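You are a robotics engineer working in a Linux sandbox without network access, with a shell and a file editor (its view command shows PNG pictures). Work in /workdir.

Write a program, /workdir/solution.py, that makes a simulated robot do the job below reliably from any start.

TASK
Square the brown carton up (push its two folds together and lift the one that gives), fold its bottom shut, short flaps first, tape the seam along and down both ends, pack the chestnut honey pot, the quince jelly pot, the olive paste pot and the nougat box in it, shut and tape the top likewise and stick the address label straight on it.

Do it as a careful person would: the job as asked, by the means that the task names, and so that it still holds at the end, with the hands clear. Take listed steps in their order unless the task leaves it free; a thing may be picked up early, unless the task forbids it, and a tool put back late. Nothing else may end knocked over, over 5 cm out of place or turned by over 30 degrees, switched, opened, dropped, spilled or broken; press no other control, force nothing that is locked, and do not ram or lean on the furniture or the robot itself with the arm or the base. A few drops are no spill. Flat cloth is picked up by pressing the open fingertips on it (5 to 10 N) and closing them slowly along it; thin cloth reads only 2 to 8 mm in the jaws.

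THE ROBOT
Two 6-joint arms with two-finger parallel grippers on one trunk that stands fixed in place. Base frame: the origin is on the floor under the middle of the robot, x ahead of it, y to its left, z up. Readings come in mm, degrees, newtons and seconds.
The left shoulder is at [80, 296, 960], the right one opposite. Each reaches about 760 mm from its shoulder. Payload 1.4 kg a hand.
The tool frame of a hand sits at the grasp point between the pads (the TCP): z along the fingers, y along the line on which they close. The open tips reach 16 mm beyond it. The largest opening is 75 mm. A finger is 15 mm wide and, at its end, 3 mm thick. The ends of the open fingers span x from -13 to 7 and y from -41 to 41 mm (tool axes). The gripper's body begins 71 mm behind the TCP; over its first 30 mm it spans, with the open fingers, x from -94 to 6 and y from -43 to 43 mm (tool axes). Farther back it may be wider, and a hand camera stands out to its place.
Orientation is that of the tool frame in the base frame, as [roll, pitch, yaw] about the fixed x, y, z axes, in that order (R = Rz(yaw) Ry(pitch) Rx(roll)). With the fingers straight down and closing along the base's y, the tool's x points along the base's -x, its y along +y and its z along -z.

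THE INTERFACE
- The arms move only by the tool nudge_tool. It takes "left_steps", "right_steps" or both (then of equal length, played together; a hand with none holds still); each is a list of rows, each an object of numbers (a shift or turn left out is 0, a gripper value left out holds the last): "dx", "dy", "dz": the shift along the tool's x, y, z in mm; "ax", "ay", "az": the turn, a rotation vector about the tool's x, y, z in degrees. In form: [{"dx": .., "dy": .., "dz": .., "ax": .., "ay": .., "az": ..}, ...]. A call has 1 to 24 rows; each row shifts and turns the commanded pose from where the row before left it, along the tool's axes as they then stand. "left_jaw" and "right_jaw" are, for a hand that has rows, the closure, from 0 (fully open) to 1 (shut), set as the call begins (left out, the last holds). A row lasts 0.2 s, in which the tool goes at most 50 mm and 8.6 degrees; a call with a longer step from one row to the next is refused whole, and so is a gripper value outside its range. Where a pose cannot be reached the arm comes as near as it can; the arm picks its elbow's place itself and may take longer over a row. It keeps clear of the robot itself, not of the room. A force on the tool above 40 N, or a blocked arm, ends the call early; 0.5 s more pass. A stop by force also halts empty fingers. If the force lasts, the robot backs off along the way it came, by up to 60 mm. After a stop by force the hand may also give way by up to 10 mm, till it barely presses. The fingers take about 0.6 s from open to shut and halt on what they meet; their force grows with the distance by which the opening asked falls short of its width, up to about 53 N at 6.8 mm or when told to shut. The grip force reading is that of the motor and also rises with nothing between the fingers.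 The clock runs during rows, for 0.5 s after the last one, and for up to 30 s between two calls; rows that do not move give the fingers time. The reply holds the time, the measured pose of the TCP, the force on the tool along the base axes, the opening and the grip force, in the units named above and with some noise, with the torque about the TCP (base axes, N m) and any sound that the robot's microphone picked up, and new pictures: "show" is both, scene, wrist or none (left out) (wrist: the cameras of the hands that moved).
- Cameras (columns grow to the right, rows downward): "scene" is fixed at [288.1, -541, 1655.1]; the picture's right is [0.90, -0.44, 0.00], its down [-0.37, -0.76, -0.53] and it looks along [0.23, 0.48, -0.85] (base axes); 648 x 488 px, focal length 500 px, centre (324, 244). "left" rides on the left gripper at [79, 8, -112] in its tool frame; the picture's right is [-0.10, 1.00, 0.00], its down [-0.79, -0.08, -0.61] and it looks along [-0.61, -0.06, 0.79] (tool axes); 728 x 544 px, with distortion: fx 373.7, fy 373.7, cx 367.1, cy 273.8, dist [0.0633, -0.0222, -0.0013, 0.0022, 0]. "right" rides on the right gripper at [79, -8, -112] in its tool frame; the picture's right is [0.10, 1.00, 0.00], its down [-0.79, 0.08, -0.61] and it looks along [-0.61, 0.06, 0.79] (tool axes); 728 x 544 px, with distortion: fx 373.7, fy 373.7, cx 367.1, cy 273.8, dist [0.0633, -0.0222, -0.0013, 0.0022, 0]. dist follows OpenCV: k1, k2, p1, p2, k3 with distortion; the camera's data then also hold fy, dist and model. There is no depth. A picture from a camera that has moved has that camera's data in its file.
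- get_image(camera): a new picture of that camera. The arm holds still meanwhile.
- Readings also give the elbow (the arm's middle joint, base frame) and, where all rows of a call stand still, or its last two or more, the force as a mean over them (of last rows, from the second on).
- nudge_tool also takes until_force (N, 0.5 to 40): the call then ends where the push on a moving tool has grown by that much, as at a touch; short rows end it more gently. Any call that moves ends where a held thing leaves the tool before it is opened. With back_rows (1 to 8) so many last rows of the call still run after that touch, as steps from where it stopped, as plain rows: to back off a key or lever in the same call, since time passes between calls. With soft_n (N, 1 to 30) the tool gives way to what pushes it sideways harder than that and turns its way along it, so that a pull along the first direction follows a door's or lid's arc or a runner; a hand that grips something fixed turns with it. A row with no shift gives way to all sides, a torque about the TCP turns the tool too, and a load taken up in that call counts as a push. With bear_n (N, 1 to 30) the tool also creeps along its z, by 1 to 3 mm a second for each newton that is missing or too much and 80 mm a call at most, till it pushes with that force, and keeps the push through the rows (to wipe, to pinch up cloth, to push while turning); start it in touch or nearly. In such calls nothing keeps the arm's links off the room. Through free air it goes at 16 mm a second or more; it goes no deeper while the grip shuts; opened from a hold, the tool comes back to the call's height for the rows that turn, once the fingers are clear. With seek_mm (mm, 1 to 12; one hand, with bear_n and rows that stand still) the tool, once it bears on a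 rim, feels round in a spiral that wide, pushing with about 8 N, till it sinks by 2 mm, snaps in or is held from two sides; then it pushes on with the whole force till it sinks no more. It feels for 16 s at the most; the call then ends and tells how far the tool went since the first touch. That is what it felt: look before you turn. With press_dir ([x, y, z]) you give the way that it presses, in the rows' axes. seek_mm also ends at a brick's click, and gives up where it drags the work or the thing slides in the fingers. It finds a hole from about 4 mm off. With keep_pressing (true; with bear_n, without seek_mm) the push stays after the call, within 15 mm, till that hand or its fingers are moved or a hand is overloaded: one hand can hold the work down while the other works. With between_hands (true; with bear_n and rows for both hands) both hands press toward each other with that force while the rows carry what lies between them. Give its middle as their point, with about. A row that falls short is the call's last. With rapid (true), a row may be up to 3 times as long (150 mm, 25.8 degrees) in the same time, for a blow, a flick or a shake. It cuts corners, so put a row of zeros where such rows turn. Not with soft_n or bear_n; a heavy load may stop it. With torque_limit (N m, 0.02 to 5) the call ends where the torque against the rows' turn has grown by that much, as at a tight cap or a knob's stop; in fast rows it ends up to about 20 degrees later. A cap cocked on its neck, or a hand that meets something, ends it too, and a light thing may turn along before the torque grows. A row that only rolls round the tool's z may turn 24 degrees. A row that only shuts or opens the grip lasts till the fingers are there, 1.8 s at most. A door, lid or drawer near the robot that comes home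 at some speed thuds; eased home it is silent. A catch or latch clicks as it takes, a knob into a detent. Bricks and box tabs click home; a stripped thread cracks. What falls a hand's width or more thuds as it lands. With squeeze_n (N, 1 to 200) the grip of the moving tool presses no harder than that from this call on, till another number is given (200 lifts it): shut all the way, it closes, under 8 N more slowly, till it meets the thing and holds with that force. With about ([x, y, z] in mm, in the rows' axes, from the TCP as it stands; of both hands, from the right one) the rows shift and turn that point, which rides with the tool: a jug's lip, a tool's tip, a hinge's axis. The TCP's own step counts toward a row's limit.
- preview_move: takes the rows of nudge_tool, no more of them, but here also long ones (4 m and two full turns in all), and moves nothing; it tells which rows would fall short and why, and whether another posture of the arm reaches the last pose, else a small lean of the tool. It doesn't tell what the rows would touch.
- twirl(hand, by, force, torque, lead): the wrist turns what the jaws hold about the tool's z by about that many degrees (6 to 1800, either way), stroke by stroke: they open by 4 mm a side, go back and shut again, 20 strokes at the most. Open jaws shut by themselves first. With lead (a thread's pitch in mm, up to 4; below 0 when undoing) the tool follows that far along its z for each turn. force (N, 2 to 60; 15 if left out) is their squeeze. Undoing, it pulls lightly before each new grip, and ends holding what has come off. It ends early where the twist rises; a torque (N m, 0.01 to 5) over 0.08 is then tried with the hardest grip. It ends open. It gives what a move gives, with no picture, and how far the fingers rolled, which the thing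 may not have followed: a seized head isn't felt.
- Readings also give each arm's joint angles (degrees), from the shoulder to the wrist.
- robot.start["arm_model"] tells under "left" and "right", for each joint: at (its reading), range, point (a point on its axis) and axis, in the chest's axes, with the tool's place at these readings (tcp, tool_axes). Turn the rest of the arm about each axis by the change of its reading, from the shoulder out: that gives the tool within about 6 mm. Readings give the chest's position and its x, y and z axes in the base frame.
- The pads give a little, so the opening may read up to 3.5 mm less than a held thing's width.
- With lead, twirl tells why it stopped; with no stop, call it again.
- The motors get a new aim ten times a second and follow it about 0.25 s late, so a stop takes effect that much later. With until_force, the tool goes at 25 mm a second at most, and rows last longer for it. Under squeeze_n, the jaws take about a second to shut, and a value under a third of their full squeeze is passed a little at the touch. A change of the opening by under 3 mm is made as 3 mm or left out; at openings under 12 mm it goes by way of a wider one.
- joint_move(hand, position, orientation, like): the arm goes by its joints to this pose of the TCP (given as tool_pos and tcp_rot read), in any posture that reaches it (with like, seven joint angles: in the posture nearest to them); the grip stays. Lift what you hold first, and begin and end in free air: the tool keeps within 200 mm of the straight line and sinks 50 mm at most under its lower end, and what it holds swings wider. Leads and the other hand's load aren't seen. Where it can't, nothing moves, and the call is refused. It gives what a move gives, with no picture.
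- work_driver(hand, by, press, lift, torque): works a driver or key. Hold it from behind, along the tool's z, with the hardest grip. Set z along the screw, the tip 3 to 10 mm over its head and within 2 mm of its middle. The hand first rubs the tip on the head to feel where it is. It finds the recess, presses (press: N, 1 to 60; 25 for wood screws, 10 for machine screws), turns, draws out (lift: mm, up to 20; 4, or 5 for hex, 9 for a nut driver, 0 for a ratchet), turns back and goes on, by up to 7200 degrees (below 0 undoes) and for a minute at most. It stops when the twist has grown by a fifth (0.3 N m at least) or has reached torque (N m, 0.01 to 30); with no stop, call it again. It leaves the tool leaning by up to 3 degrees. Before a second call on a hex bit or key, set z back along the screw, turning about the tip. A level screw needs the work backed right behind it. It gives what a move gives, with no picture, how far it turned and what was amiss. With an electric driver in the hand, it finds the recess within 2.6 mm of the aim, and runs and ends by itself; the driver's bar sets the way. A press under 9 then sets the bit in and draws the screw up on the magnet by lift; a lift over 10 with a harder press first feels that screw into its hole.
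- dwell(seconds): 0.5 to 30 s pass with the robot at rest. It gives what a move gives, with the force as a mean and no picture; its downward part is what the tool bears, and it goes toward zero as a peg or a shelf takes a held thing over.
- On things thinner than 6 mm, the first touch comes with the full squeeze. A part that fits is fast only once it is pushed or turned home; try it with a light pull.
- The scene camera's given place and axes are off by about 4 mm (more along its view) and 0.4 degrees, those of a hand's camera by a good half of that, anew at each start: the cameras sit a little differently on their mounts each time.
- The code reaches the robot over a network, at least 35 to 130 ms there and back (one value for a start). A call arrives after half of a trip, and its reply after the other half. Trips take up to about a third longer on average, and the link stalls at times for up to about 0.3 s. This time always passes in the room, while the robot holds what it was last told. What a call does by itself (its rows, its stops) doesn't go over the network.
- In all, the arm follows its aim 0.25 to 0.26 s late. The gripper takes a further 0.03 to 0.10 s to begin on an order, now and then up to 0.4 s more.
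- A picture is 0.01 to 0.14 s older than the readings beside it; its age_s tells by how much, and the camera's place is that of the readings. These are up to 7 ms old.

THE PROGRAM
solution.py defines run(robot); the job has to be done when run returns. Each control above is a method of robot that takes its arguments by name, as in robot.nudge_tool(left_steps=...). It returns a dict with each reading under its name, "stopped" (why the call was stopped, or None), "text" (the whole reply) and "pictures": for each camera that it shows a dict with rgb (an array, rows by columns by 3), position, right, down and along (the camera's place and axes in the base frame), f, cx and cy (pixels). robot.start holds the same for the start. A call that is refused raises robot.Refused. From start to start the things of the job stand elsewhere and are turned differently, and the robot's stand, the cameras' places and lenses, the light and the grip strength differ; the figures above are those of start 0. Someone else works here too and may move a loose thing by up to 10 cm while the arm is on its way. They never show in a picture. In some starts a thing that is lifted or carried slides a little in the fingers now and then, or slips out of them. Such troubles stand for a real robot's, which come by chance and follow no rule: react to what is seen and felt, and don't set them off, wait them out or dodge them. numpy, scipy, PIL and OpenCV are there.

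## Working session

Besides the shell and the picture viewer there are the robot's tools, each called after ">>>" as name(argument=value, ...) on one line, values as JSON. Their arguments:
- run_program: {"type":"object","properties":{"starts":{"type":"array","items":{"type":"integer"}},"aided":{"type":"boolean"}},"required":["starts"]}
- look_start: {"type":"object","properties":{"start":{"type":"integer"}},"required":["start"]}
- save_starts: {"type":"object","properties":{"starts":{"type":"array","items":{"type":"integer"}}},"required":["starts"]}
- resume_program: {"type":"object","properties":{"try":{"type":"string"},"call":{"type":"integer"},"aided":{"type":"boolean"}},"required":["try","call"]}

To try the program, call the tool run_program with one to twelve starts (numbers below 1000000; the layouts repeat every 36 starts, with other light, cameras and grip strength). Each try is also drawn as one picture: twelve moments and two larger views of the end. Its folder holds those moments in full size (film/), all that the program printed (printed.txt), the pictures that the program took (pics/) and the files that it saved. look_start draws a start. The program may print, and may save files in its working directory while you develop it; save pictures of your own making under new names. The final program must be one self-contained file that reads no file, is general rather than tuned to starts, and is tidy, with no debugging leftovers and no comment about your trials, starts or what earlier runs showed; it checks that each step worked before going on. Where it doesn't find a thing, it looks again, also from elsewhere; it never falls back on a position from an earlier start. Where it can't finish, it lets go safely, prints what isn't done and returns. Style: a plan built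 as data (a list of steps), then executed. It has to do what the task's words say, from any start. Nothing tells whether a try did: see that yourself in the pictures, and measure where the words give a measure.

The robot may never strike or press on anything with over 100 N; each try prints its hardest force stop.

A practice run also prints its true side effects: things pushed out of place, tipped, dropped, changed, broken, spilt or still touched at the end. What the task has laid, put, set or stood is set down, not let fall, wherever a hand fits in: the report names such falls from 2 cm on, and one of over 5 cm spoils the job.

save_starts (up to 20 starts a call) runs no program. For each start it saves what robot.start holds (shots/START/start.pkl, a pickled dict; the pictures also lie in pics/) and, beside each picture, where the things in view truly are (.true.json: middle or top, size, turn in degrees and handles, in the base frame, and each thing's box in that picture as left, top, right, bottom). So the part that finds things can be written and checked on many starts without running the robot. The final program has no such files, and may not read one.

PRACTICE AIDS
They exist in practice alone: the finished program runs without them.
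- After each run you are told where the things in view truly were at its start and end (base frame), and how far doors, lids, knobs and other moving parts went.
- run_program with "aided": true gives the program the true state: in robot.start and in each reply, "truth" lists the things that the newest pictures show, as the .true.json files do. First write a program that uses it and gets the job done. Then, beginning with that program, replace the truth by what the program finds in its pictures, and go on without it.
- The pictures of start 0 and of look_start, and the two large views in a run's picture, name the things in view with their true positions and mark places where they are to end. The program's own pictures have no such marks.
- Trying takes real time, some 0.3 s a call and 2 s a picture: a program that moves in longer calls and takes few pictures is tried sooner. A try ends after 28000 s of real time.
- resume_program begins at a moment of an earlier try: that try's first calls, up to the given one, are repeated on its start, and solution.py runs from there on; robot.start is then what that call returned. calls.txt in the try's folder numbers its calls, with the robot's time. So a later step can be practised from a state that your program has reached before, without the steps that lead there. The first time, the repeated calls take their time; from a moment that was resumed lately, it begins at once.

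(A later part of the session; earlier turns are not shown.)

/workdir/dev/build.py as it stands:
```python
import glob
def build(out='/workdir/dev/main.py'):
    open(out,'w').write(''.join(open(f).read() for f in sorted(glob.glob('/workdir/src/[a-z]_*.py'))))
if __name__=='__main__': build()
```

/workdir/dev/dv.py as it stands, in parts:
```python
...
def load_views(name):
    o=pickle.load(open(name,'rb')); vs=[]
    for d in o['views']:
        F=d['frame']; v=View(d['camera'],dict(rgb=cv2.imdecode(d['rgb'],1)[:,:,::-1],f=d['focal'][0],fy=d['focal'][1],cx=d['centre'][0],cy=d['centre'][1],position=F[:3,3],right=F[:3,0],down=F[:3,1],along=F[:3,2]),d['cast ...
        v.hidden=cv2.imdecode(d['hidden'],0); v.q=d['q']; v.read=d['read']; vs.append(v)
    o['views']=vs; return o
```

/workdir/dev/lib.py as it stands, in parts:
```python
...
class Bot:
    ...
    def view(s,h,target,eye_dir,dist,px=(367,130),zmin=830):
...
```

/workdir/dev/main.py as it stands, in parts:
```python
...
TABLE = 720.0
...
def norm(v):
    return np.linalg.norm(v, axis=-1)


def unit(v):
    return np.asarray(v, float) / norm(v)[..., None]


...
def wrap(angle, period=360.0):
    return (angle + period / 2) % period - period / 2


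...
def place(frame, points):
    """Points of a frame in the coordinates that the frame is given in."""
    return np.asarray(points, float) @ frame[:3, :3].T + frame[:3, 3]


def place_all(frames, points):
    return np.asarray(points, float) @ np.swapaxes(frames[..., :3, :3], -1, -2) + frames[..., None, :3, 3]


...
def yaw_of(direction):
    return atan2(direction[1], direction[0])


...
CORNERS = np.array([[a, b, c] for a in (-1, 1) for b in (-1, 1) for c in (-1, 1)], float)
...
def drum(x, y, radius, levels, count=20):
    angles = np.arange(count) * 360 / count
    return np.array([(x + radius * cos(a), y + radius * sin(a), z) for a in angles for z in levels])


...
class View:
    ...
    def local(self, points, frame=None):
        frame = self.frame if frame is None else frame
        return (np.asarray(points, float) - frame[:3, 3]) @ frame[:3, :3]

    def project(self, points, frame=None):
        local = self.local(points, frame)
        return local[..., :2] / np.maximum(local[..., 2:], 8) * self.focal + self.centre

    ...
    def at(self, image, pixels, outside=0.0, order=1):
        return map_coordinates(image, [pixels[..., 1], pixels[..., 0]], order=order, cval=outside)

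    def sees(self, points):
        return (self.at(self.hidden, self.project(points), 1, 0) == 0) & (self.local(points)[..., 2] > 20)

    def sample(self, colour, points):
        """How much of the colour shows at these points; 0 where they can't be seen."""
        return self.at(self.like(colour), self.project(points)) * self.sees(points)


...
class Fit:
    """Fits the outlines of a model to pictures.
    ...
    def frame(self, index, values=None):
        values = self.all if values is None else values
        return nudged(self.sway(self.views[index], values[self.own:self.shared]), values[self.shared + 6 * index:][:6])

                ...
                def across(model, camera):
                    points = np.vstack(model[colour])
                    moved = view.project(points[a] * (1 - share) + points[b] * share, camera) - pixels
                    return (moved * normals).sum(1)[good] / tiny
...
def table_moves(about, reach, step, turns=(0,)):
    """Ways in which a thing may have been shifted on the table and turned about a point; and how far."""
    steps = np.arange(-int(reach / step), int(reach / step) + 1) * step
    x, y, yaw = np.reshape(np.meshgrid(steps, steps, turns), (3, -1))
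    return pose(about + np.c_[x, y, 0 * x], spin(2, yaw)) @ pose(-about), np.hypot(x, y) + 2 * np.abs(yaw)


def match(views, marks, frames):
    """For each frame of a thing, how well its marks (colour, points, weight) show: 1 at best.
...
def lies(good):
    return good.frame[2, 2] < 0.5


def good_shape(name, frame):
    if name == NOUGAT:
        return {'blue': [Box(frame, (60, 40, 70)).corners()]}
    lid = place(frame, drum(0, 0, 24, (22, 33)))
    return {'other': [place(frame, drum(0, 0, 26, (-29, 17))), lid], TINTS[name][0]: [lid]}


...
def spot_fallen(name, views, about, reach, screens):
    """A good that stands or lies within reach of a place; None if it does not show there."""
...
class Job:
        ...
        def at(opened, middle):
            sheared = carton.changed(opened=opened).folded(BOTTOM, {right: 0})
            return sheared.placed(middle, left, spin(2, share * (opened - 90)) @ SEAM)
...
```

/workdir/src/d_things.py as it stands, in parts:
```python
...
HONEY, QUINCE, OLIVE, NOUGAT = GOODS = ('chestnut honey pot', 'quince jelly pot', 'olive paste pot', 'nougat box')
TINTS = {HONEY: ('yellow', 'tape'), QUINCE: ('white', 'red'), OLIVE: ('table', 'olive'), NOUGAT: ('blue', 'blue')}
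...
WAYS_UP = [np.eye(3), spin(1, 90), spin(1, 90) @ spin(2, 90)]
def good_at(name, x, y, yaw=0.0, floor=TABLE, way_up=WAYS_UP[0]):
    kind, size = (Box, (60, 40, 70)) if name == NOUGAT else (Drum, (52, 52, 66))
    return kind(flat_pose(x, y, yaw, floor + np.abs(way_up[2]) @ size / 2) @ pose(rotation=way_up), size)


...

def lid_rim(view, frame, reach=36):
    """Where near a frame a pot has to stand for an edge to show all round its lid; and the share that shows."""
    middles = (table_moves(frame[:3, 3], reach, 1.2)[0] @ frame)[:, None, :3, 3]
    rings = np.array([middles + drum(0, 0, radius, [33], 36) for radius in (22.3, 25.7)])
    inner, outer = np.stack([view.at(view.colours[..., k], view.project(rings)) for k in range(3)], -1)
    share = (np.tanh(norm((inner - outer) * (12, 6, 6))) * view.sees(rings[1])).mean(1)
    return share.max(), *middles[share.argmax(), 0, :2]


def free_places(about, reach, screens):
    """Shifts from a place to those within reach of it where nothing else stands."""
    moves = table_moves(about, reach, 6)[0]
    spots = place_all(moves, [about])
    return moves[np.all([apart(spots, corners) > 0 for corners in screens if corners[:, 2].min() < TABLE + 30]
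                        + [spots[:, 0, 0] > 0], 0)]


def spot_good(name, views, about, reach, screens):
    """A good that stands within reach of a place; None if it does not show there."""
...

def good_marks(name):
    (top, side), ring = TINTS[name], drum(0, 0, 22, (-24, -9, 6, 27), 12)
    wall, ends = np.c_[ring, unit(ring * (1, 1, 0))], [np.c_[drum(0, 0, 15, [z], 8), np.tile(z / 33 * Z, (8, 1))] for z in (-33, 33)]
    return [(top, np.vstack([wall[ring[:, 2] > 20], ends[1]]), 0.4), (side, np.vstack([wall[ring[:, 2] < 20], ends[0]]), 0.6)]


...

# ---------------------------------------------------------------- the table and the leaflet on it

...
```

```bash
cd /workdir && python dev/build.py && cd dev && (OPENBLAS_NUM_THREADS=1 timeout 570 python sim.py 1 9 11 19 23 24 29 32 > /tmp/simreg.txt 2>&1 &) ; cd /workdir; cat dev/stub_good.py; cat dev/stub.sh; for s in 332 336 350; do echo == $s; grep -E "way|true|aside|RETRY|>>|Stopped|gone" runs/121_start$s/log.txt | cut -c1-150 | head -70; done
```

```text
import os; os.environ['OPENBLAS_NUM_THREADS']='1'
import sys; sys.path.insert(0,'/workdir/dev')
from runner import *
def topple(job,name):
    rig=job.rig
    if job.troubled:
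        job.find_good(name); job.set_aside(name); job.find_good(name); return
    rig.park(RIGHT); (b,)=rig.things[name]
    way,grip,width,_=job.reach_for(name,b.frame@pose(rotation=spin(2,rig.random.uniform(0,360,3000))),0,[70*Z])
    job.disturbed.add(name); job.grasp(LEFT,way[0],way[1],width+20,10 if name==NOUGAT else 25)
    F=np.array([turned(shifted(way[1],55*Z),50*unit(rig.random.normal(0,1,3)*(1,1,0)),way[1,:3,3]+55*Z) for _ in range(200)])
    q,room=rig[LEFT].reach(F); F=F[np.argmax((room>5)&(rig.clearance(LEFT,q,[name])>5))]
    rig.move({LEFT:way[0]},step=12); rig.travel(LEFT,F,skip=[name]); rig.grip(LEFT,75,hold=8)
    raise Trouble('practice drop')
_sf=main.spot_fallen; J=[None]
def sf(name,views,about,reach,screens):
    job=J[0]; r=_sf(name,views,about,reach,screens); t=job.rig.robot.truth.get(name,{})
    print('   true',job.rig.robot.n,name[:5],len(views),reach,t.get('centre'),t.get('yaw'),t.get('tilt'),'mine',r and (r.frame[:3,3].round(),round(yaw_of(r.frame[:3,2]))))
    pack_views(job,views,f'sf_{job.rig.robot.n}.pkl',a=(name,about,reach,screens),t=t)
    return r
main.spot_fallen=sf
def run(robot): go(robot,plan=PLAN[:2]+[('me',lambda j:J.__setitem__(0,j))]+[('room',lambda j:j.make_room([j.carton.rim()]))]+[('practice '+n,topple,n) for n in GOODS])
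#!/bin/bash
cat > /workdir/solution.py <<F
import os; os.environ['OPENBLAS_NUM_THREADS']='1'
import sys; sys.path.insert(0,'/workdir/dev')
from runner import *
def run(robot): go(robot$1)
F
== 332
>> 0 find the flat carton 0s
>> 1 find the other things 59s
>> 2 me 88s
>> 3 room 89s
>> 4 practice chestnut honey pot 89s
gone 2
RETRY practice drop
   way [468.8 178.1  19.5] 0.07 [3.6 3.2] 0.62
   way [427.1 176.6  74.7] 0.65 [4.9 4.7] 0.62
   true 81 chest 3 150 [432.0, 171.0, 746.0] -17.0 90 mine (array([427., 177., 746.]), 75)
RETRY the left hand has no room at [429. 182. 816.]
   way [435.4 184.5  80.3] 0.32 [3.2 2.4] 0.62
   way [427.4 175.9  73.9] 0.63 [4.9 4.5] 0.62
   true 90 chest 3 150 [432.0, 171.0, 746.0] -17.0 90 mine (array([427., 176., 746.]), 74)
RETRY the left hand has no room at [429. 182. 816.]
   way [436.1 184.1  20.9] 0.3 [3.3 2.3] 0.62
   way [427.4 176.3  73.7] 0.66 [5.  4.3] 0.62
   true 99 chest 3 150 [432.0, 171.0, 746.0] -17.0 90 mine (array([427., 176., 746.]), 74)
RETRY the left hand has no room at [429. 182. 816.]
== 336
>> 0 find the flat carton 0s
>> 1 find the other things 60s
>> 2 me 88s
>> 3 room 89s
gone 3
aside quince jelly pot [426.8 310. ]
gone 7
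aside olive paste pot [353.  376.7]
gone 2
aside nougat box [437.2 207.3]
>> 4 practice chestnut honey pot 161s
gone 1
RETRY practice drop
   way [293.2 218.4 129.1] 0.3 [4.2 3. ] 0.75
   way [293.4 207.5 119. ] 0.76 [6.3 5.5] 0.75
   true 133 chest 3 150 [297.0, 214.0, 746.0] 29.0 90 mine (array([293., 208., 746.]), 119)
   way [286.8 225.5 -89.3] 0.16 [4.4 3.7] 0.65
   way [294.5 234.9  87.9] 0.12 [5.9 4.3] 0.65
   true 136 chest 2 12 [297.0, 214.0, 746.0] 29.0 90 mine None
   way [293.6 219.1   7.9] 0.41 [4.3 3.2] 0.86
   way [297.8 209.9 118.4] 0.76 [6.2 5.7] 0.86
   true 139 chest 2 100 [297.0, 214.0, 746.0] 29.0 90 mine (array([298., 210., 746.]), 118)
gone 5
aside chestnut honey pot [528.4 332.8]
   way [529.1 343.7 -77.4] 0.88 [6.8 6.4] 0.53
   way [531.7 334.4  75.4] 0.35 [5.2 4.9] 0.53
   true 159 chest 3 150 [529.0, 348.0, 753.0] -75.0 0 mine (array([529., 343., 753.]), 0)
>> 5 practice quince jelly pot 222s
gone 3
RETRY practice drop
   way [257.4 322.9  80.3] 0.07 [5.  4.2] 0.4
   way [ 258.1  350.9 -120.6] 0.13 [5.  4.8] 0.4
   true 184 quinc 3 150 [434.0, 337.0, 753.0] -115.0 0 mine None
   way [535.9 457.9   0.2] 0.12 [3.7 3.4] 0.41
   way [523.6 485.3  97.1] 0.08 [4.  3.8] 0.41
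   true 186 quinc 4 200 [434.0, 337.0, 753.0] -115.0 0 mine None
   way [661.1 479.   -0. ] 0.06 [4.  3.9] 0.45
   way [647.7 457.9  84.2] 0.15 [4.5 3.4] 0.45
   true 188 quinc 5 250 [434.0, 337.0, 753.0] -115.0 0 mine None
   way [661.1 479.   -0. ] 0.06 [4.  3.9] 0.45
   way [647.7 457.9  84.2] 0.15 [4.5 3.4] 0.45
   true 190 quinc 6 300 [434.0, 337.0, 753.0] -115.0 0 mine None
   way [661.1 479.   -0. ] 0.06 [4.  3.9] 0.45
   way [647.7 457.9  84.2] 0.15 [4.5 3.4] 0.45
   true 192 quinc 7 350 [434.0, 337.0, 753.0] -115.0 0 mine None
   way [747.7 451.2  49.9] 0.16 [4.1 3.9] 0.47
   way [704.1 458.5  77.9] 0.15 [4.1 3.4] 0.47
   true 194 quinc 8 400 [434.0, 337.0, 753.0] -115.0 0 mine None
   way [747.7 451.2  49.9] 0.16 [4.1 3.9] 0.47
   way [704.1 458.5  77.9] 0.15 [4.1 3.4] 0.47
   true 196 quinc 9 450 [434.0, 337.0, 753.0] -115.0 0 mine None
   way [747.7 451.2  49.9] 0.16 [4.1 3.9] 0.47
   way [704.1 458.5  77.9] 0.15 [4.1 3.4] 0.47
   true 198 quinc 10 500 [434.0, 337.0, 753.0] -115.0 0 mine None
   way [747.7 451.2  49.9] 0.16 [4.1 3.9] 0.47
   way [704.1 458.5  77.9] 0.15 [4.1 3.4] 0.47
   true 200 quinc 11 550 [434.0, 337.0, 753.0] -115.0 0 mine None
RETRY the quince jelly pot is not to be seen
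   way [345.5 439.6  19.9] 0.17 [5.2 4.7] 0.4
   way [344.9 466.3 -91.6] 0.51 [5.8 4.6] 0.4
   true 209 quinc 3 150 [434.0, 337.0, 753.0] -115.0 0 mine (array([345., 466., 746.]), -92)
   true 212 quinc 2 12 [434.0, 337.0, 753.0] -115.0 0 mine None
   way [434.6 329.9  11.5] 0.8 [5.7 5.5] 0.52
   way [427.1 318.6  79.8] 0.31 [4.4 3.4] 0.52
   true 217 quinc 3 150 [434.0, 337.0, 753.0] -115.0 0 mine (array([434., 329., 753.]), 0)
gone 152
   way [434.1 332.9  -1.2] 0.93 [6.8 6.7] 0.45
   way [436.6 315.4  82.6] 0.25 [5.  4.4] 0.45
   true 221 quinc 2 12 [434.0, 337.0, 753.0] -115.0 0 mine (array([434., 333., 753.]), 0)
gone 5
== 350
>> 0 find the flat carton 0s
>> 1 find the other things 63s
>> 2 me 95s
>> 3 room 95s
gone 2
aside chestnut honey pot [421.9 375.1]
>> 4 practice chestnut honey pot 119s
gone 5
RETRY practice drop
   way [422.2 403.5  79.6] 0.33 [4.1 3.9] 0.57
   way [420.3 392.8 103. ] 0.75 [5.7 5.3] 0.57
   true 101 chest 3 150 [425.0, 398.0, 746.0] 12.0 90 mine (array([420., 393., 746.]), 103)
   way [420.1 386.7  37.6] 0.29 [5.2 4.4] 0.68
   way [421.6 392.9 102.4] 0.6 [6.3 6. ] 0.68
   true 104 chest 2 12 [425.0, 398.0, 746.0] 12.0 90 mine (array([422., 393., 746.]), 102)
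gone 2
aside chestnut honey pot [416.9 395.7]
   way [421.3 391.9  68.8] 0.92 [8.8 8.8] 0.61
   way [421.  383.8  83.7] 0.35 [5.8 5. ] 0.61
   true 124 chest 3 150 [424.0, 395.0, 753.0] 157.0 0 mine (array([421., 392., 753.]), 0)
>> 5 practice quince jelly pot 184s
gone 4
RETRY practice drop
   way [336.  307.5 168.7] 0.26 [5.  4.6] 0.48
   way [ 331.3  297.6 -141. ] 0.7 [5.8 5.4] 0.48
   true 147 quinc 3 150 [335.0, 299.0, 746.0] 129.0 90 mine (array([331., 298., 746.]), -141)
   way [343.3 314.8  49.9] 0.3 [5.8 5.8] 0.68
   way [ 329.2  292.  -145.2] 0.61 [6.3 6.3] 0.68
   true 150 quinc 2 12 [335.0, 299.0, 746.0] 129.0 90 mine (array([329., 292., 746.]), -145)
gone 9
aside quince jelly pot [423.1 297.9]
   way [428.1 302.8  11.8] 0.97 [6.9 6.8] 0.39
   way [422.8 300.5  -2.5] 0.38 [4.1 3. ] 0.39
   true 171 quinc 3 150 [431.0, 306.0, 753.0] 3.0 0 mine (array([428., 303., 753.]), 0)
>> 6 practice olive paste pot 244s
gone 2
RETRY practice drop
   way [547.2 276.5  61.7] 0.29 [5.  3.9] 0.41
   way [520.  277.  172.5] 0.2 [5.8 5.2] 0.41
   true 194 olive 3 150 [544.0, 275.0, 746.0] -4.0 90 mine (array([520., 277., 746.]), 173)
   way [557.  281.7  30.3] 0.26 [6.1 5.7] 0.49
   way [ 504.9  257.3 -158.6] 0.19 [6.1 5.8] 0.49
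   true 197 olive 2 12 [544.0, 275.0, 746.0] -4.0 90 mine (array([557., 281., 753.]), 0)
gone 47
   way [566.8 280.1   9.2] 0.13 [5.4 4.9] 0.34
   way [542.2 279.2  -5.3] 0.18 [5.5 4.9] 0.34
   true 200 olive 2 12 [544.0, 275.0, 746.0] -4.0 90 mine None
   way [538.2 325.5  99.7] 0.08 [4.9 4.6] 0.41
   way [527.  278.6 173.5] 0.31 [5.8 5. ] 0.41
   true 205 olive 3 150 [544.0, 275.0, 746.0] -4.0 90 mine (array([527., 279., 746.]), 173)
gone 54
   way [555.1 279.7  41.2] 0.27 [6.1 5.7] 0.45
   way [537.7 287.6 -12.6] 0.12 [5.9 4.3] 0.45
   true 208 olive 2 12 [544.0, 275.0, 746.0] -4.0 90 mine (array([556., 279., 753.]), 0)
gone 47
   way [563.  266.    9.7] 0.2 [5.3 4.3] 0.34
   way [548.6 271.   -2.7] 0.31 [5.8 5.3] 0.34
   true 211 olive 2 12 [544.0, 275.0, 746.0] -4.0 90 mine (array([549., 271., 746.]), -3)
gone 47
RETRY the left hand has no room at [555. 271. 816.]
   way [548.7 285.5 111. ] 0.18 [5.  3.9] 0.41
   way [519.5 278.4 172.5] 0.18 [5.8 5.4] 0.41
   true 220 olive 3 150 [544.0, 275.0, 746.0] -4.0 90 mine (array([519., 278., 746.]), 172)
   way [557.9 280.1  11.2] 0.27 [6.  5.5] 0.47
   way [ 503.7  257.7 -159.7] 0.18 [5.9 5.6] 0.47
   true 223 olive 2 12 [544.0, 275.0, 746.0] -4.0 90 mine (array([558., 279., 753.]), 0)
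gone 47
   way [ 575.8  280.3 -129.1] 0.06 [5.5 5.2] 0.35
   way [ 523.9  277.5 -169.4] 0.39 [5.9 4.7] 0.35
   true 226 olive 2 12 [544.0, 275.0, 746.0] -4.0 90 mine (array([524., 277., 746.]), -169)
```

```bash
cd /workdir && cat src/b_vision.py; grep -n "def pack_views" -A12 dev/runner.py; grep -n "def load_views\|def unpack" -A14 dev/dv.py; ls runs/121_start*/sf_*.pkl | wc -l
```

```text
# ---------------------------------------------------------------- pictures

TABLE_TINT = vec(-0.23, -0.25)


def ramp(values, zero, one):
    return np.clip((values - zero) / (one - zero), 0, 1)


def log_colours(rgb):
    """Per pixel: log(red / green), log(blue / green), log(green)."""
    level = np.log(cv2.GaussianBlur(rgb.astype(np.float32), (0, 0), 0.8) + 4)
    return np.dstack([level[..., 0] - level[..., 1], level[..., 2] - level[..., 1], level[..., 1]])


def colour_cast(rgb):
    """A camera's colour cast and brightness, taken from the green table."""
    colours = log_colours(rgb)
    green = (colours[..., 0] < -0.05) & (colours[..., 1] < -0.1) & (colours[..., 2] > 3.8)
    if green.mean() < 0.01:
        return vec(0, 0, 4.8)
    return np.median(colours[green], 0) - np.r_[TABLE_TINT, 0]


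COLOURS = {
    'table': lambda r, b, v: ramp(r, -0.04, -0.14) * ramp(b, 0, -0.1) * ramp(b, -0.85, -0.5) * ramp(v, -1.3, -0.9),
    'card': lambda r, b, v: (np.minimum(ramp(r, -0.2, 0.17), ramp(b, -0.1, -0.32)) * ramp(r, 0.5, 0.36)
                             * ramp(b, -0.85, -0.62) * ramp(v, -2.0, -1.3)),
    'red': lambda r, b, v: ramp(r, 0.1, 0.8) * ramp(b, -0.9, -0.55),
    'tape': lambda r, b, v: ramp(b, -0.45, -0.95) * ramp(r, 0.0, 0.25),
    'yellow': lambda r, b, v: ramp(r, -0.1, 0.02) * ramp(r, 0.32, 0.22) * ramp(b, -0.4, -0.52) * ramp(b, -1.0, -0.8),
    'olive': lambda r, b, v: ramp(b, -0.45, -0.75) * ramp(r, 0.1, -0.05),
    'other': lambda r, b, v: np.maximum.reduce([ramp(r, -0.18, 0), ramp(b, -0.4, -0.8), ramp(b, -0.15, 0.2)]),
    'white': lambda r, b, v: ramp(np.hypot(r, b), 0.3, 0.1) * ramp(v, -0.1, 0.4),
    'shaded white': lambda r, b, v: ramp(np.hypot(r, b), 0.36, 0.22) * ramp(v, -0.8, -0.3),
    'blue': lambda r, b, v: ramp(b - r, 0.15, 0.6),
    'dark': lambda r, b, v: ramp(np.hypot(r + 0.06, b - 0.05), 0.26, 0.14) * ramp(v, 0.25, -0.1),
    'taped card': lambda *tint: np.minimum(COLOURS['card'](*tint) + COLOURS['tape'](*tint), 1),
    'gun': lambda *tint: np.minimum(COLOURS['red'](*tint) + COLOURS['tape'](*tint), 1),
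}


def camera_frame(picture):
    axes_given = np.array([picture['right'], picture['down'], picture['along']], float).T
    return pose(picture['position'], Rotation.from_matrix(axes_given).as_matrix())


def own_hand_parts(width):
    """Convex parts of the gripper in the tool frame."""
    fingers = [[(x, s * (width / 2 + y), z) for x, y, z in
                [(-13, 0, 14), (7, 0, 14), (-13, 4, 14), (7, 4, 14), (5, 0, -68), (5, 28, -68), (5, 28, -55),
                 (-92, 0, -68), (-92, 28, -68), (-92, 0, -55), (-92, 28, -55)]] for s in (-1, 1)]
    return [np.array(finger, float) for finger in fingers] + [block((-94, 8), (-46, 46), (-112, -61)).corners()]


class View:
    """A picture free of distortion, with the camera's frame and the pixels that tell nothing."""

    def __init__(self, camera, picture, cast):
        self.camera, self.read = camera, camera_frame(picture)
        self.frame, self.q = self.read, None
        self.focal, self.centre = vec(picture['f'], picture.get('fy', picture['f'])), vec(picture['cx'], picture['cy'])
        self.rgb = np.ascontiguousarray(picture['rgb'])
        self.hidden = np.zeros(self.rgb.shape[:2], np.uint8)
        if 'dist' in picture:
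            lens = np.array([[self.focal[0], 0, self.centre[0]], [0, self.focal[1], self.centre[1]], [0, 0, 1]])
            self.rgb = cv2.undistort(self.rgb, lens, np.array(picture['dist'], float))
            inside = cv2.undistort(255 - self.hidden, lens, np.array(picture['dist'], float))
            self.hidden = cv2.dilate((inside < 250).astype(np.uint8), np.ones((5, 5)))
        self.colours = log_colours(self.rgb) - cast.astype(np.float32)
        self.likeness = {}

    def like(self, colour):
        if colour not in self.likeness:
            self.likeness[colour] = COLOURS[colour](*np.moveaxis(self.colours, 2, 0)).astype(np.float32)
        return self.likeness[colour]

    def local(self, points, frame=None):
        frame = self.frame if frame is None else frame
        return (np.asarray(points, float) - frame[:3, 3]) @ frame[:3, :3]

    def project(self, points, frame=None):
        local = self.local(points, frame)
        return local[..., :2] / np.maximum(local[..., 2:], 8) * self.focal + self.centre

    def outline(self, parts, frame=None, grow=0):
        mask = np.zeros_like(self.hidden)
        for part in parts:
            if self.local(part, frame)[:, 2].max() > 8:
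                hull = cv2.convexHull(np.clip(self.project(part, frame) * 8, -2e5, 2e5).astype(np.int32))
                cv2.fillConvexPoly(mask, hull, 1, shift=3)
        return cv2.dilate(mask, np.ones((2 * grow + 1,) * 2)) if grow else mask

    def hide_balls(self, middles, radii):
        for pixel, depth, radius in zip(self.project(middles), self.local(middles)[:, 2], radii):
            if depth > radius + 20 and np.abs(pixel).max() < 3000:
                cv2.circle(self.hidden, tuple(int(p) for p in pixel), int((radius + 5) * self.focal[0] / depth), 1, -1)

    def at(self, image, pixels, outside=0.0, order=1):
        return map_coordinates(image, [pixels[..., 1], pixels[..., 0]], order=order, cval=outside)

    def sees(self, points):
        return (self.at(self.hidden, self.project(points), 1, 0) == 0) & (self.local(points)[..., 2] > 20)

    def sample(self, colour, points):
        """How much of the colour shows at these points; 0 where they can't be seen."""
        return self.at(self.like(colour), self.project(points)) * self.sees(points)


def rim_samples(view, frame, parts, hidden, gap):
    """Points along the outline of convex parts: (corner, corner, share), their pixels and outward normals."""
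    corners, pairs, first = view.project(np.vstack(parts), frame), [], 0
    ahead = view.local(np.vstack(parts), frame)[:, 2] > 15
    for part in parts:
        hull = first + cv2.convexHull(corners[first:first + len(part)].astype(np.float32), returnPoints=False).ravel()
        if ahead[hull].all() and len(hull) > 2:
            pairs += list(zip(hull, np.roll(hull, -1)))
        first += len(part)
    pairs = np.array(pairs, int).reshape(-1, 2)
    counts = np.clip(norm(corners[pairs[:, 1]] - corners[pairs[:, 0]]) / gap + 0.7, 0, 40).astype(int)
    a, b = np.repeat(pairs, counts, 0).T
    share = np.concatenate([(np.arange(n) + 0.5) / n for n in counts if n] or [[]])[:, None]
    points = np.vstack(parts)
    pixels = view.project(points[a] * (1 - share) + points[b] * share, frame)
    along = unit(corners[b] - corners[a])
    normals = np.c_[along[:, 1], -along[:, 0]]
    covered = view.outline(parts, frame)
    free = view.at(hidden, pixels, 1, 0) == 0
    for out in (1.6, 5):
        free &= view.at(covered, pixels + out * normals, 1, 0) == 0
    return a[free], b[free], share[free], pixels[free], normals[free]


def find_steps(view, image, hidden, pixels, normals, reach, width=3):
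    """Where the image drops most along each normal: distance in pixels, and size of the drop."""
    steps = np.arange(-reach - width, reach + width + 1)
    lines = pixels[:, None] + steps[None, :, None] * normals[:, None]
    values, blind = view.at(image, lines), view.at(hidden, lines, 1, 0)
    count = 2 * reach + 1
    drop = sum(values[:, width - k:][:, :count] - values[:, width + k:][:, :count] for k in range(1, width + 1)) / width
    drop[(blind[:, :count] + blind[:, 2 * width:]) > 0] = 0
    best = np.clip((drop * (1 - 0.3 * (steps[width:-width] / reach) ** 2)).argmax(1), 1, count - 2)
    before, peak, after = (drop[np.arange(len(best)), best + k] for k in (-1, 0, 1))
    return best - reach + np.clip(0.5 * (before - after) / np.minimum(before - 2 * peak + after, -1e-6), -1, 1), peak


class Fit:
    """Fits the outlines of a model to pictures.

    shape(values) gives {colour: convex parts}; screens, in the same form, are where outlines can't be told.
    Each camera may also lie a little off its frame. With sway, the cameras' frames depend on further
    unknowns: sway(view, extra) gives the frame.
    """

    def __init__(self, shape, guess, spread, views, reach=24, screens=(), sway=None, extra_spread=(), gap=12):
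        self.shape, self.views, self.gap = shape, views, gap
        self.sway = sway or (lambda view, extra: view.frame)
        self.own, self.shared = len(guess), len(guess) + len(extra_spread)
        slack = [vec(.8, .8, .8, .12, .12, .12) if sway else vec(2.5, 2.5, 2.5, .5, .5, .5) for _ in views]
        self.prior = np.r_[guess, np.zeros(len(extra_spread) + 6 * len(views))]
        self.spread = np.concatenate([spread, extra_spread] + slack)
        self.all = self.prior.copy()
        self.hidden = [{colour: view.hidden | view.outline(parts, grow=2) for colour, parts in dict(screens).items()}
                       for view in views]
        for radius in [r for r in (48, 36, 24, 24, 16, 16, 10, 10, 6, 4, 4) if r <= reach]:
            self.improve(radius)
        self.values, self.extra = self.all[:self.own], self.all[self.own:self.shared]

    def frame(self, index, values=None):
        values = self.all if values is None else values
        return nudged(self.sway(self.views[index], values[self.own:self.shared]), values[self.shared + 6 * index:][:6])

    def improve(self, radius):
        tiny, unit_steps = 1e-3, np.eye(len(self.all))
        shapes = [self.shape(self.all[:self.own] + tiny * step[:self.own]) for step in unit_steps[:self.own]]
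        shape, slopes, misses, looked = self.shape(self.all[:self.own]), [], [], 0
        for index, view in enumerate(self.views):
            frame = self.frame(index)
            others = [*range(self.own, self.shared), *range(self.shared + 6 * index, self.shared + 6 * index + 6)]
            frames = [self.frame(index, self.all + tiny * unit_steps[k]) for k in others]
            for colour, parts in shape.items():
                hidden = self.hidden[index].get(colour, view.hidden)
                a, b, share, pixels, normals = rim_samples(view, frame, parts, hidden, self.gap)
                miss, drop = find_steps(view, view.like(colour), hidden, pixels, normals, radius)
                good, looked = drop > 0.3, looked + len(a)

                def across(model, camera):
                    points = np.vstack(model[colour])
                    moved = view.project(points[a] * (1 - share) + points[b] * share, camera) - pixels
                    return (moved * normals).sum(1)[good] / tiny
                slope = np.zeros((good.sum(), len(self.all)))
                slope[:, :self.own] = np.transpose([across(model, frame) for model in shapes])
                slope[:, others] = np.transpose([across(shape, camera) for camera in frames])
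                slopes.append(slope)
                misses.append(miss[good])
        slope, miss, scale = np.vstack(slopes), np.concatenate(misses), max(radius / 4, 0.9)
        change, stiffness = np.zeros(len(self.all)), self.spread ** -2.0
        for soften in (3, 1.5, 1, 1):
            weight = 1 / (1 + ((miss - slope @ change) / (scale * soften)) ** 2) / (2 * scale) ** 2
            system = slope.T @ (slope * weight[:, None]) + np.diag(stiffness)
            change = np.linalg.solve(system, slope.T @ (weight * miss) + stiffness * (self.prior - self.all))
        self.all = self.all + change
        self.matched = int((np.abs(miss - slope @ change) < 2).sum())
        self.quality = self.matched / max(looked, 1)


def table_moves(about, reach, step, turns=(0,)):
    """Ways in which a thing may have been shifted on the table and turned about a point; and how far."""
    steps = np.arange(-int(reach / step), int(reach / step) + 1) * step
    x, y, yaw = np.reshape(np.meshgrid(steps, steps, turns), (3, -1))
    return pose(about + np.c_[x, y, 0 * x], spin(2, yaw)) @ pose(-about), np.hypot(x, y) + 2 * np.abs(yaw)


def match(views, marks, frames):
    """For each frame of a thing, how well its marks (colour, points, weight) show: 1 at best.

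    Points may come with normals; they then count only where they face the camera.
    """
    score, turns = np.zeros(len(frames)), np.swapaxes(frames[:, :3, :3], 1, 2)
    for colour, given, weight in marks:
        given = np.asarray(given, float)
        points, shown, seen = given[:, :3] @ turns + frames[:, None, :3, 3], 0.0, 0.0
        for view in views:
            pixels = np.rint(view.project(points)).astype(int)
            column, row = (np.clip(pixels[..., k], 0, size - 1) for k, size in enumerate(view.hidden.shape[::-1]))
            sees = (view.hidden[row, column] == 0) & (column == pixels[..., 0]) & (row == pixels[..., 1])
            if given.shape[1] > 3:
                sees &= (unit(view.frame[:3, 3] - points) * (given[:, 3:] @ turns)).sum(-1) > 0.3
            shown, seen = shown + (view.like(colour)[row, column] * sees).mean(1), seen + sees.mean(1)
        score += weight * (shown + 0.06) / (seen + 0.15)
    return score
135:def load_views(name):
136-    o=pickle.load(open(name,'rb')); vs=[]
137-    for d in o['views']:
138-        F=d['frame']; v=View(d['camera'],dict(rgb=cv2.imdecode(d['rgb'],1)[:,:,::-1],f=d['focal'][0],fy=d['focal'][1],cx=d['centre'][0],cy=d['centre'][1],position=F[:3,3],right=F[:3,0],down=F[:3,1],along=F[:3,2]),d['cast'])
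139-        v.hidden=cv2.imdecode(d['hidden'],0); v.q=d['q']; v.read=d['read']; vs.append(v)
140-    o['views']=vs; return o
48
```

```bash
cd /workdir/dev && cat > t28.py <<'E'
from dv import *
import glob,io,contextlib,sys
fs=sorted(glob.glob('/workdir/runs/12[1-9]_start*/sf_*.pkl'),key=lambda f:(f.split('/')[-2],int(f.split('_')[-1][:-4])))
tiles=[]
for f in fs:
    if '121_start336' in f and int(f.split('_')[-1][:-4]) in range(188,201): continue
    o=load_views(f); name,about,reach,screens=o['a']; t=o['t']
    if len(sys.argv)>1 and sys.argv[1] not in name: continue
    c=np.array(t['centre'],float)
    if reach==12: about=c+(5,-4,0)
    out=io.StringIO(); t0=time.time()
    with contextlib.redirect_stdout(out): r=spot_fallen(name,o['views'],about,reach,screens)
    print(f[18:-4],name[:3],len(o['views']),reach,t['tilt'],None if r is None else (int(lies(r))*90,(r.frame[:2,3]-c[:2]).round(),round(wrap(yaw_of(r.frame[:3,2])-t['yaw']-90)) if lies(r) else ''),' '.join(l.split(']',1)[1] for l in out.getvalue().split('\n') if l),round(time.time()-t0,1))
    for v in o['views'][:3]:
        p=v.project(c[None])[0].astype(int); im=v.rgb.copy()
        if r is not None:
            for ps in good_shape(name,r.frame).values():
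                for q in ps: cv2.polylines(im,[cv2.convexHull(v.project(q).astype(np.int32))],True,(255,0,255),1)
        s=int(70*v.focal[0]/v.local(c[None])[0,2]); im=cv2.copyMakeBorder(im,200,200,200,200,0)
        if 0<=p[0]<728 and 0<=p[1]<544 and len(tiles)<40: tiles.append(cv2.resize(im[p[1]+200-s:p[1]+200+s,p[0]+200-s:p[0]+200+s],(150,150)))
tiles+=[tiles[0]*0]*(-len(tiles)%8)
cv2.imwrite('/workdir/v/m.png',np.vstack([np.hstack(tiles[k:k+8]) for k in range(0,len(tiles),8)])[:,:,::-1])
E
OPENBLAS_NUM_THREADS=1 python t28.py olive; cat /tmp/simreg.txt
```

```text
start336/sf_266 oli 3 150 0 (0, array([-0., -4.]), '')  0.22 [6.2 6. ] 0.41  0.09 [5.7 5.1] 0.41 1.0
start336/sf_269 oli 2 12 0 (0, array([-0., -8.]), '')  0.37 [7.3 5.9] 0.43  0.16 [5.9 5. ] 0.43 0.8
start350/sf_194 oli 3 150 90 (90, array([-24.,   3.]), 84)  0.28 [4.9 3.9] 0.41  0.22 [5.8 5.3] 0.41 1.0
start350/sf_197 oli 2 12 90 (0, array([13.,  5.]), '')  0.26 [6.1 5.7] 0.43  0.17 [6.1 5.8] 0.43 0.8
start350/sf_200 oli 2 12 90 None  0.13 [5.5 4.9] 0.34  0.19 [5.5 5. ] 0.34 0.6
start350/sf_205 oli 3 150 90 (90, array([-17.,   4.]), 88)  0.3 [4.8 3.6] 0.4  0.33 [5.7 5. ] 0.4 1.0
start350/sf_208 oli 2 12 90 (0, array([-23., -27.]), '')  0.28 [6.2 5.8] 0.46  0.17 [6.1 5.7] 0.46 0.7
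start350/sf_211 oli 2 12 90 (90, array([ 4., -4.]), -89)  0.13 [5.  4.8] 0.4  0.29 [5.8 5.3] 0.4 0.7
start350/sf_220 oli 3 150 90 (90, array([-24.,   3.]), 88)  0.31 [5.  3.9] 0.41  0.2 [5.8 5.4] 0.41 0.8
start350/sf_223 oli 2 12 90 (0, array([14.,  5.]), '')  0.28 [6.  5.4] 0.43  0.19 [6.  5.8] 0.43 0.7
start350/sf_226 oli 2 12 90 (90, array([-31.,   0.]), 110)  0.07 [5.4 4.9] 0.38  0.36 [6.1 5.1] 0.38 0.7
start350/sf_229 oli 2 12 90 (0, array([ 8., 11.]), '')  0.22 [6.3 5.2] 0.49  0.14 [5.9 5.5] 0.49 0.8
start350/sf_232 oli 2 12 90 None  0.15 [4.9 4.2] 0.34  0.17 [5.6 5. ] 0.34 0.6
start350/sf_237 oli 3 150 90 (90, array([-25.,   5.]), 85)  0.09 [4.9 4.6] 0.41  0.22 [5.7 5.3] 0.41 1.0
start350/sf_240 oli 2 12 90 (0, array([13.,  3.]), '')  0.31 [5.9 5.1] 0.45  0.13 [6.  5.1] 0.45 0.7
start350/sf_243 oli 2 12 90 (90, array([-15.,   8.]), 92)  0.11 [5.6 4.5] 0.44  0.28 [5.9 5.3] 0.44 0.6
start350/sf_252 oli 3 150 90 (90, array([-17.,   2.]), 96)  0.29 [4.8 3.7] 0.39  0.28 [5.7 4.8] 0.39 0.8
start350/sf_255 oli 2 12 90 None  0.14 [6.4 5.5] 0.45  0.15 [6.1 5.4] 0.45 0.8
```

View /workdir/v/m.png

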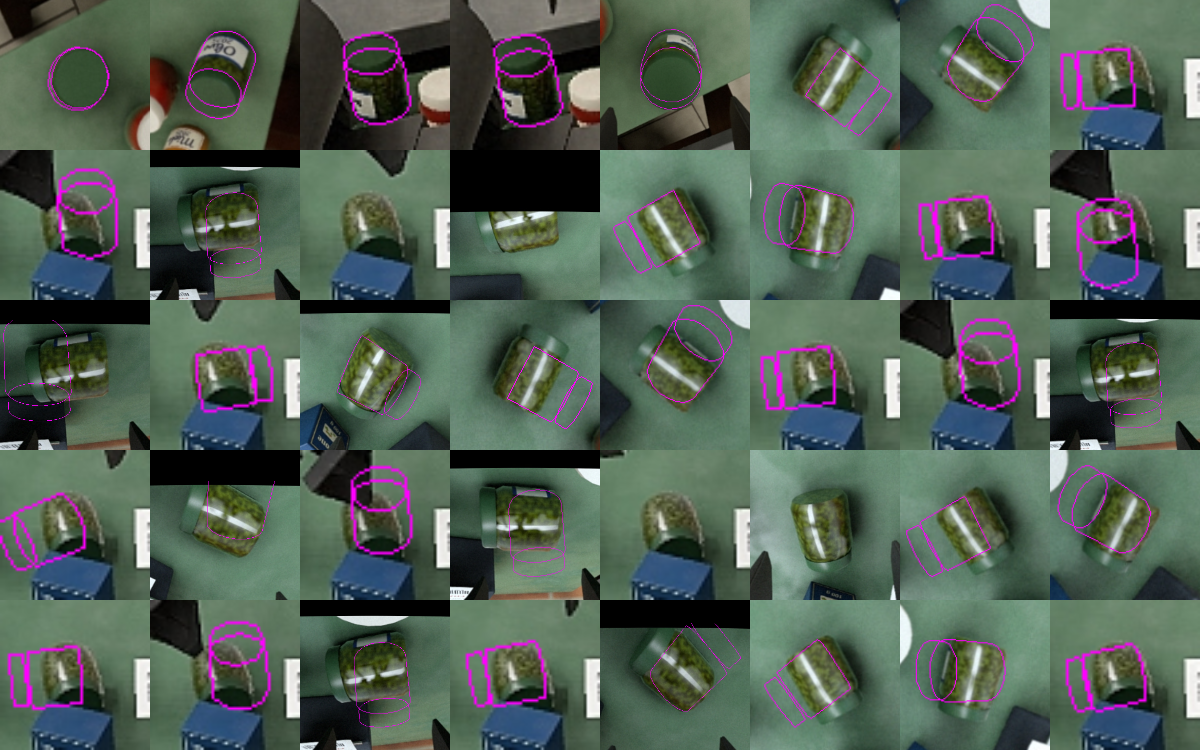

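```bash
cd /workdir && cp -r src dev/src_ctx22 && python - <<'E'
import re
p='src/d_things.py'; s=open(p).read()
a=s.index('def lid_rim('); b=s.index('def free_places(')
s=s[:a]+'''def rim_shows(view, frames, across=(1.7, 0)):
    """For pots at frames, the share of the lid's rim where the colour changes within so many mm outward and up."""
    rings = np.array([place_all(frames, drum(0, 0, 24 + k * across[0], [33 + k * across[1]], 36)) for k in (-1, 1)])
    inner, outer = np.stack([view.at(view.colours[..., k], view.project(rings)) for k in range(3)], -1)
    return (np.tanh(norm((inner - outer) * (12, 6, 6))) * view.sees(rings[1])).mean(1)


def lid_rim(view, frame, reach=36):
    """Where near a frame a pot has to stand for an edge to show all round its lid; and the share that shows."""
    frames = table_moves(frame[:3, 3], reach, 1.2)[0] @ frame
    share = rim_shows(view, frames)
    return share.max(), *frames[share.argmax(), :2, 3]


'''+s[b:]
a=s.index('def good_marks('); b=s.index('# ---------------------------------------------------------------- the table and the leaflet')
s=s[:a]+'''def good_shows(name, views, frames):
    """How well a good shows at these frames, whichever way up they are."""
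    if name == NOUGAT:
        return match(views, [('blue', CORNERS * (26, 16, 31), 1)], frames)
    (top, side), ring = TINTS[name], drum(0, 0, 23, (-27, -6, 14, 27), 12)
    foot, lid = (np.c_[drum(0, 0, 15, [33 * up], 8), np.tile(up * Z, (8, 1))] for up in (-1, 1))
    wall = np.c_[ring, unit(ring * (1, 1, 0))]
    marks = [(top, np.vstack([wall[36:], lid]), 0.3), (side, np.vstack([wall[:36], foot]), 0.3), ('other', ring[:36], 0.6)]
    return match(views, marks, frames) + 0.3 * np.mean([rim_shows(view, frames, (2, 2)) for view in views], 0)


def spot_fallen(name, views, about, reach, screens):
    """A good that stands or lies within reach of a place; None if it does not show there."""
    moves = free_places(about, reach, screens)
    points = place_all(moves, drum(*about[:2], 12, (TABLE + 15, TABLE + 35), 6))
    score = sum(view.sample(TINTS[name][1], points).mean(1) for view in views)
    if score.max(initial=0) < 0.4:
        return None
    middle, found = place(moves[score.argmax()], about), []
    for way_up in WAYS_UP[:3 if name == NOUGAT else 2]:
        frame = good_at(name, *middle[:2], way_up=way_up).frame
        for grid in ((28, 4, range(0, 360, 12)), (5, 1, range(-12, 13, 3))):
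            frames = table_moves(frame[:3, 3], *grid)[0] @ frame
            score = good_shows(name, views, frames)
            frame = frames[score.argmax()]
        fit = Fit(lambda v: good_shape(name, good_at(name, *v, way_up=way_up).frame),
                  [*frame[:2, 3], yaw_of(frame[:3, :3] @ way_up[0])], (4, 4, 5), views, 10, {'other': screens}, gap=5)
        found.append((fit.quality + 2 * score.max(), good_at(name, *fit.values, way_up=way_up)))
        print('   way', fit.values, round(fit.quality, 2), score.max().round(2))
    quality, good = max(found, key=lambda one: one[0])
    if lies(good):
        return good if quality > 1.6 else None
    return spot_good(name, views, good.frame[:3, 3], 12, screens)


'''+s[b:]
open(p,'w').write(s)
E
python dev/build.py; cd dev; OPENBLAS_NUM_THREADS=1 python t28.py; cat /tmp/simreg.txt
```

```text
start332/sf_81 che 3 150 90 (90, array([-4.,  6.]), 2)  0.27 0.87  0.66 1.06 1.3
start332/sf_90 che 3 150 90 (90, array([-4.,  5.]), 1)  0.3 0.86  0.65 1.07 1.3
start332/sf_99 che 3 150 90 (90, array([-5.,  5.]), 1)  0.29 0.87  0.64 1.06 1.3
start336/sf_133 che 3 150 90 (90, array([-3., -6.]), 0)  0.28 0.9  0.75 1.14 1.3
start336/sf_136 che 2 12 90 (90, array([-15.,  26.]), 170)  0.14 0.82  0.22 0.92 0.9
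start336/sf_139 che 2 100 90 (90, array([-0., -4.]), -1)  0.42 0.92  0.76 0.99 0.8
start336/sf_159 che 3 150 0 (0, array([-0., -5.]), '')  0.88 1.3  0.3 0.94 1.6
start336/sf_184 qui 3 150 0 (0, array([-1., -7.]), '')  0.92 1.21  0.33 0.9 1.3
start336/sf_186 qui 4 200 0 (0, array([-1., -8.]), '')  0.93 1.22  0.31 0.88 1.9
start336/sf_209 qui 3 150 0 (0, array([-1., -5.]), '')  0.92 1.22  0.33 0.91 1.3
start336/sf_212 qui 2 12 0 (0, array([ -3., -17.]), '')  0.71 1.05  0.6 0.92 0.8
start336/sf_217 qui 3 150 0 (0, array([ 0., -8.]), '')  0.73 0.96  0.28 0.83 1.2
start336/sf_221 qui 2 12 0 (0, array([ 0., -4.]), '')  0.92 1.21  0.21 0.98 1.2
start336/sf_266 oli 3 150 0 (0, array([-0., -5.]), '')  0.22 0.83  0.08 0.7 1.4
start336/sf_269 oli 2 12 0 (0, array([-0., -8.]), '')  0.38 0.95  0.11 0.76 0.9
start336/sf_312 nou 3 150 90 (90, array([ 1., -5.]), 4)  0.82 0.83  0.94 0.86  0.09 0.57 0.1
start336/sf_315 nou 2 12 90 None  0.0
start336/sf_320 nou 3 150 90 (90, array([ 2., -6.]), 4)  0.82 0.86  0.94 0.9  0.13 0.6 0.1
start336/sf_340 nou 3 150 0 (0, array([-0., -5.]), '')  0.83 0.83  0.18 0.61  0.57 0.67 0.1
start350/sf_101 che 3 150 90 (90, array([-2., -5.]), 2)  0.39 0.97  0.74 1.14 1.3
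start350/sf_104 che 2 12 90 (90, array([-4., -4.]), 0)  0.29 1.07  0.59 1.12 0.8
start350/sf_124 che 3 150 0 (0, array([-3., -3.]), '')  0.93 1.33  0.44 0.98 1.4
start350/sf_147 qui 3 150 90 (90, array([-4., -2.]), 0)  0.23 1.01  0.71 1.12 1.4
start350/sf_150 qui 2 12 90 (90, array([-1.,  7.]), 1)  0.15 0.88  0.57 0.97 0.9
start350/sf_171 qui 3 150 0 (0, array([-3., -3.]), '')  0.96 1.22  0.34 0.86 1.4
start350/sf_194 oli 3 150 90 (90, array([-2.,  1.]), -2)  0.31 0.85  0.41 0.85 1.4
start350/sf_197 oli 2 12 90 (90, array([-16.,  13.]), -166)  0.21 0.85  0.29 0.88 0.9
start350/sf_200 oli 2 12 90 (90, array([-23.,  20.]), -113)  0.21 0.78  0.14 0.82 0.8
start350/sf_205 oli 3 150 90 (90, array([-4., -2.]), -2)  0.3 0.84  0.38 0.86 1.3
start350/sf_208 oli 2 12 90 (90, array([-20.,   5.]), -83)  0.2 0.85  0.2 0.86 0.8
start350/sf_211 oli 2 12 90 (90, array([ 1., -5.]), 4)  0.15 0.84  0.27 0.87 0.8
start350/sf_220 oli 3 150 90 (90, array([-2.,  1.]), -2)  0.29 0.85  0.37 0.85 1.3
start350/sf_223 oli 2 12 90 (0, array([12.,  6.]), '')  0.24 0.84  0.19 0.85 1.1
start350/sf_226 oli 2 12 90 (90, array([-21.,   3.]), -73)  0.25 0.82  0.24 0.91 0.9
start350/sf_229 oli 2 12 90 (90, array([-15.,  14.]), -164)  0.21 0.81  0.25 0.88 0.9
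start350/sf_232 oli 2 12 90 None  0.23 0.8  0.15 0.84 1.1
start350/sf_237 oli 3 150 90 (90, array([-3., -6.]), 0)  0.31 0.83  0.36 0.85 1.5
start350/sf_240 oli 2 12 90 (90, array([-22.,   2.]), -81)  0.27 0.82  0.21 0.85 1.1
start350/sf_243 oli 2 12 90 (90, array([-17.,   7.]), -89)  0.12 0.81  0.16 0.89 1.0
start350/sf_252 oli 3 150 90 (90, array([-3., -5.]), 0)  0.29 0.83  0.37 0.85 1.5
start350/sf_255 oli 2 12 90 (90, array([-22.,   4.]), -75)  0.15 0.83  0.23 0.86 0.9
1 ok [693c 4831r 94p 47s aside2 b[ 420 -120] p[380 -55]]
9 ok |22:left [529. -38. 796.] [750c 5272r 105p 63s aside3 b[ 420 -120] p[380 -55]]
11 ok [701c 4936r 98p 57s aside3 b[ 420 -120] p[380 -55]]
```

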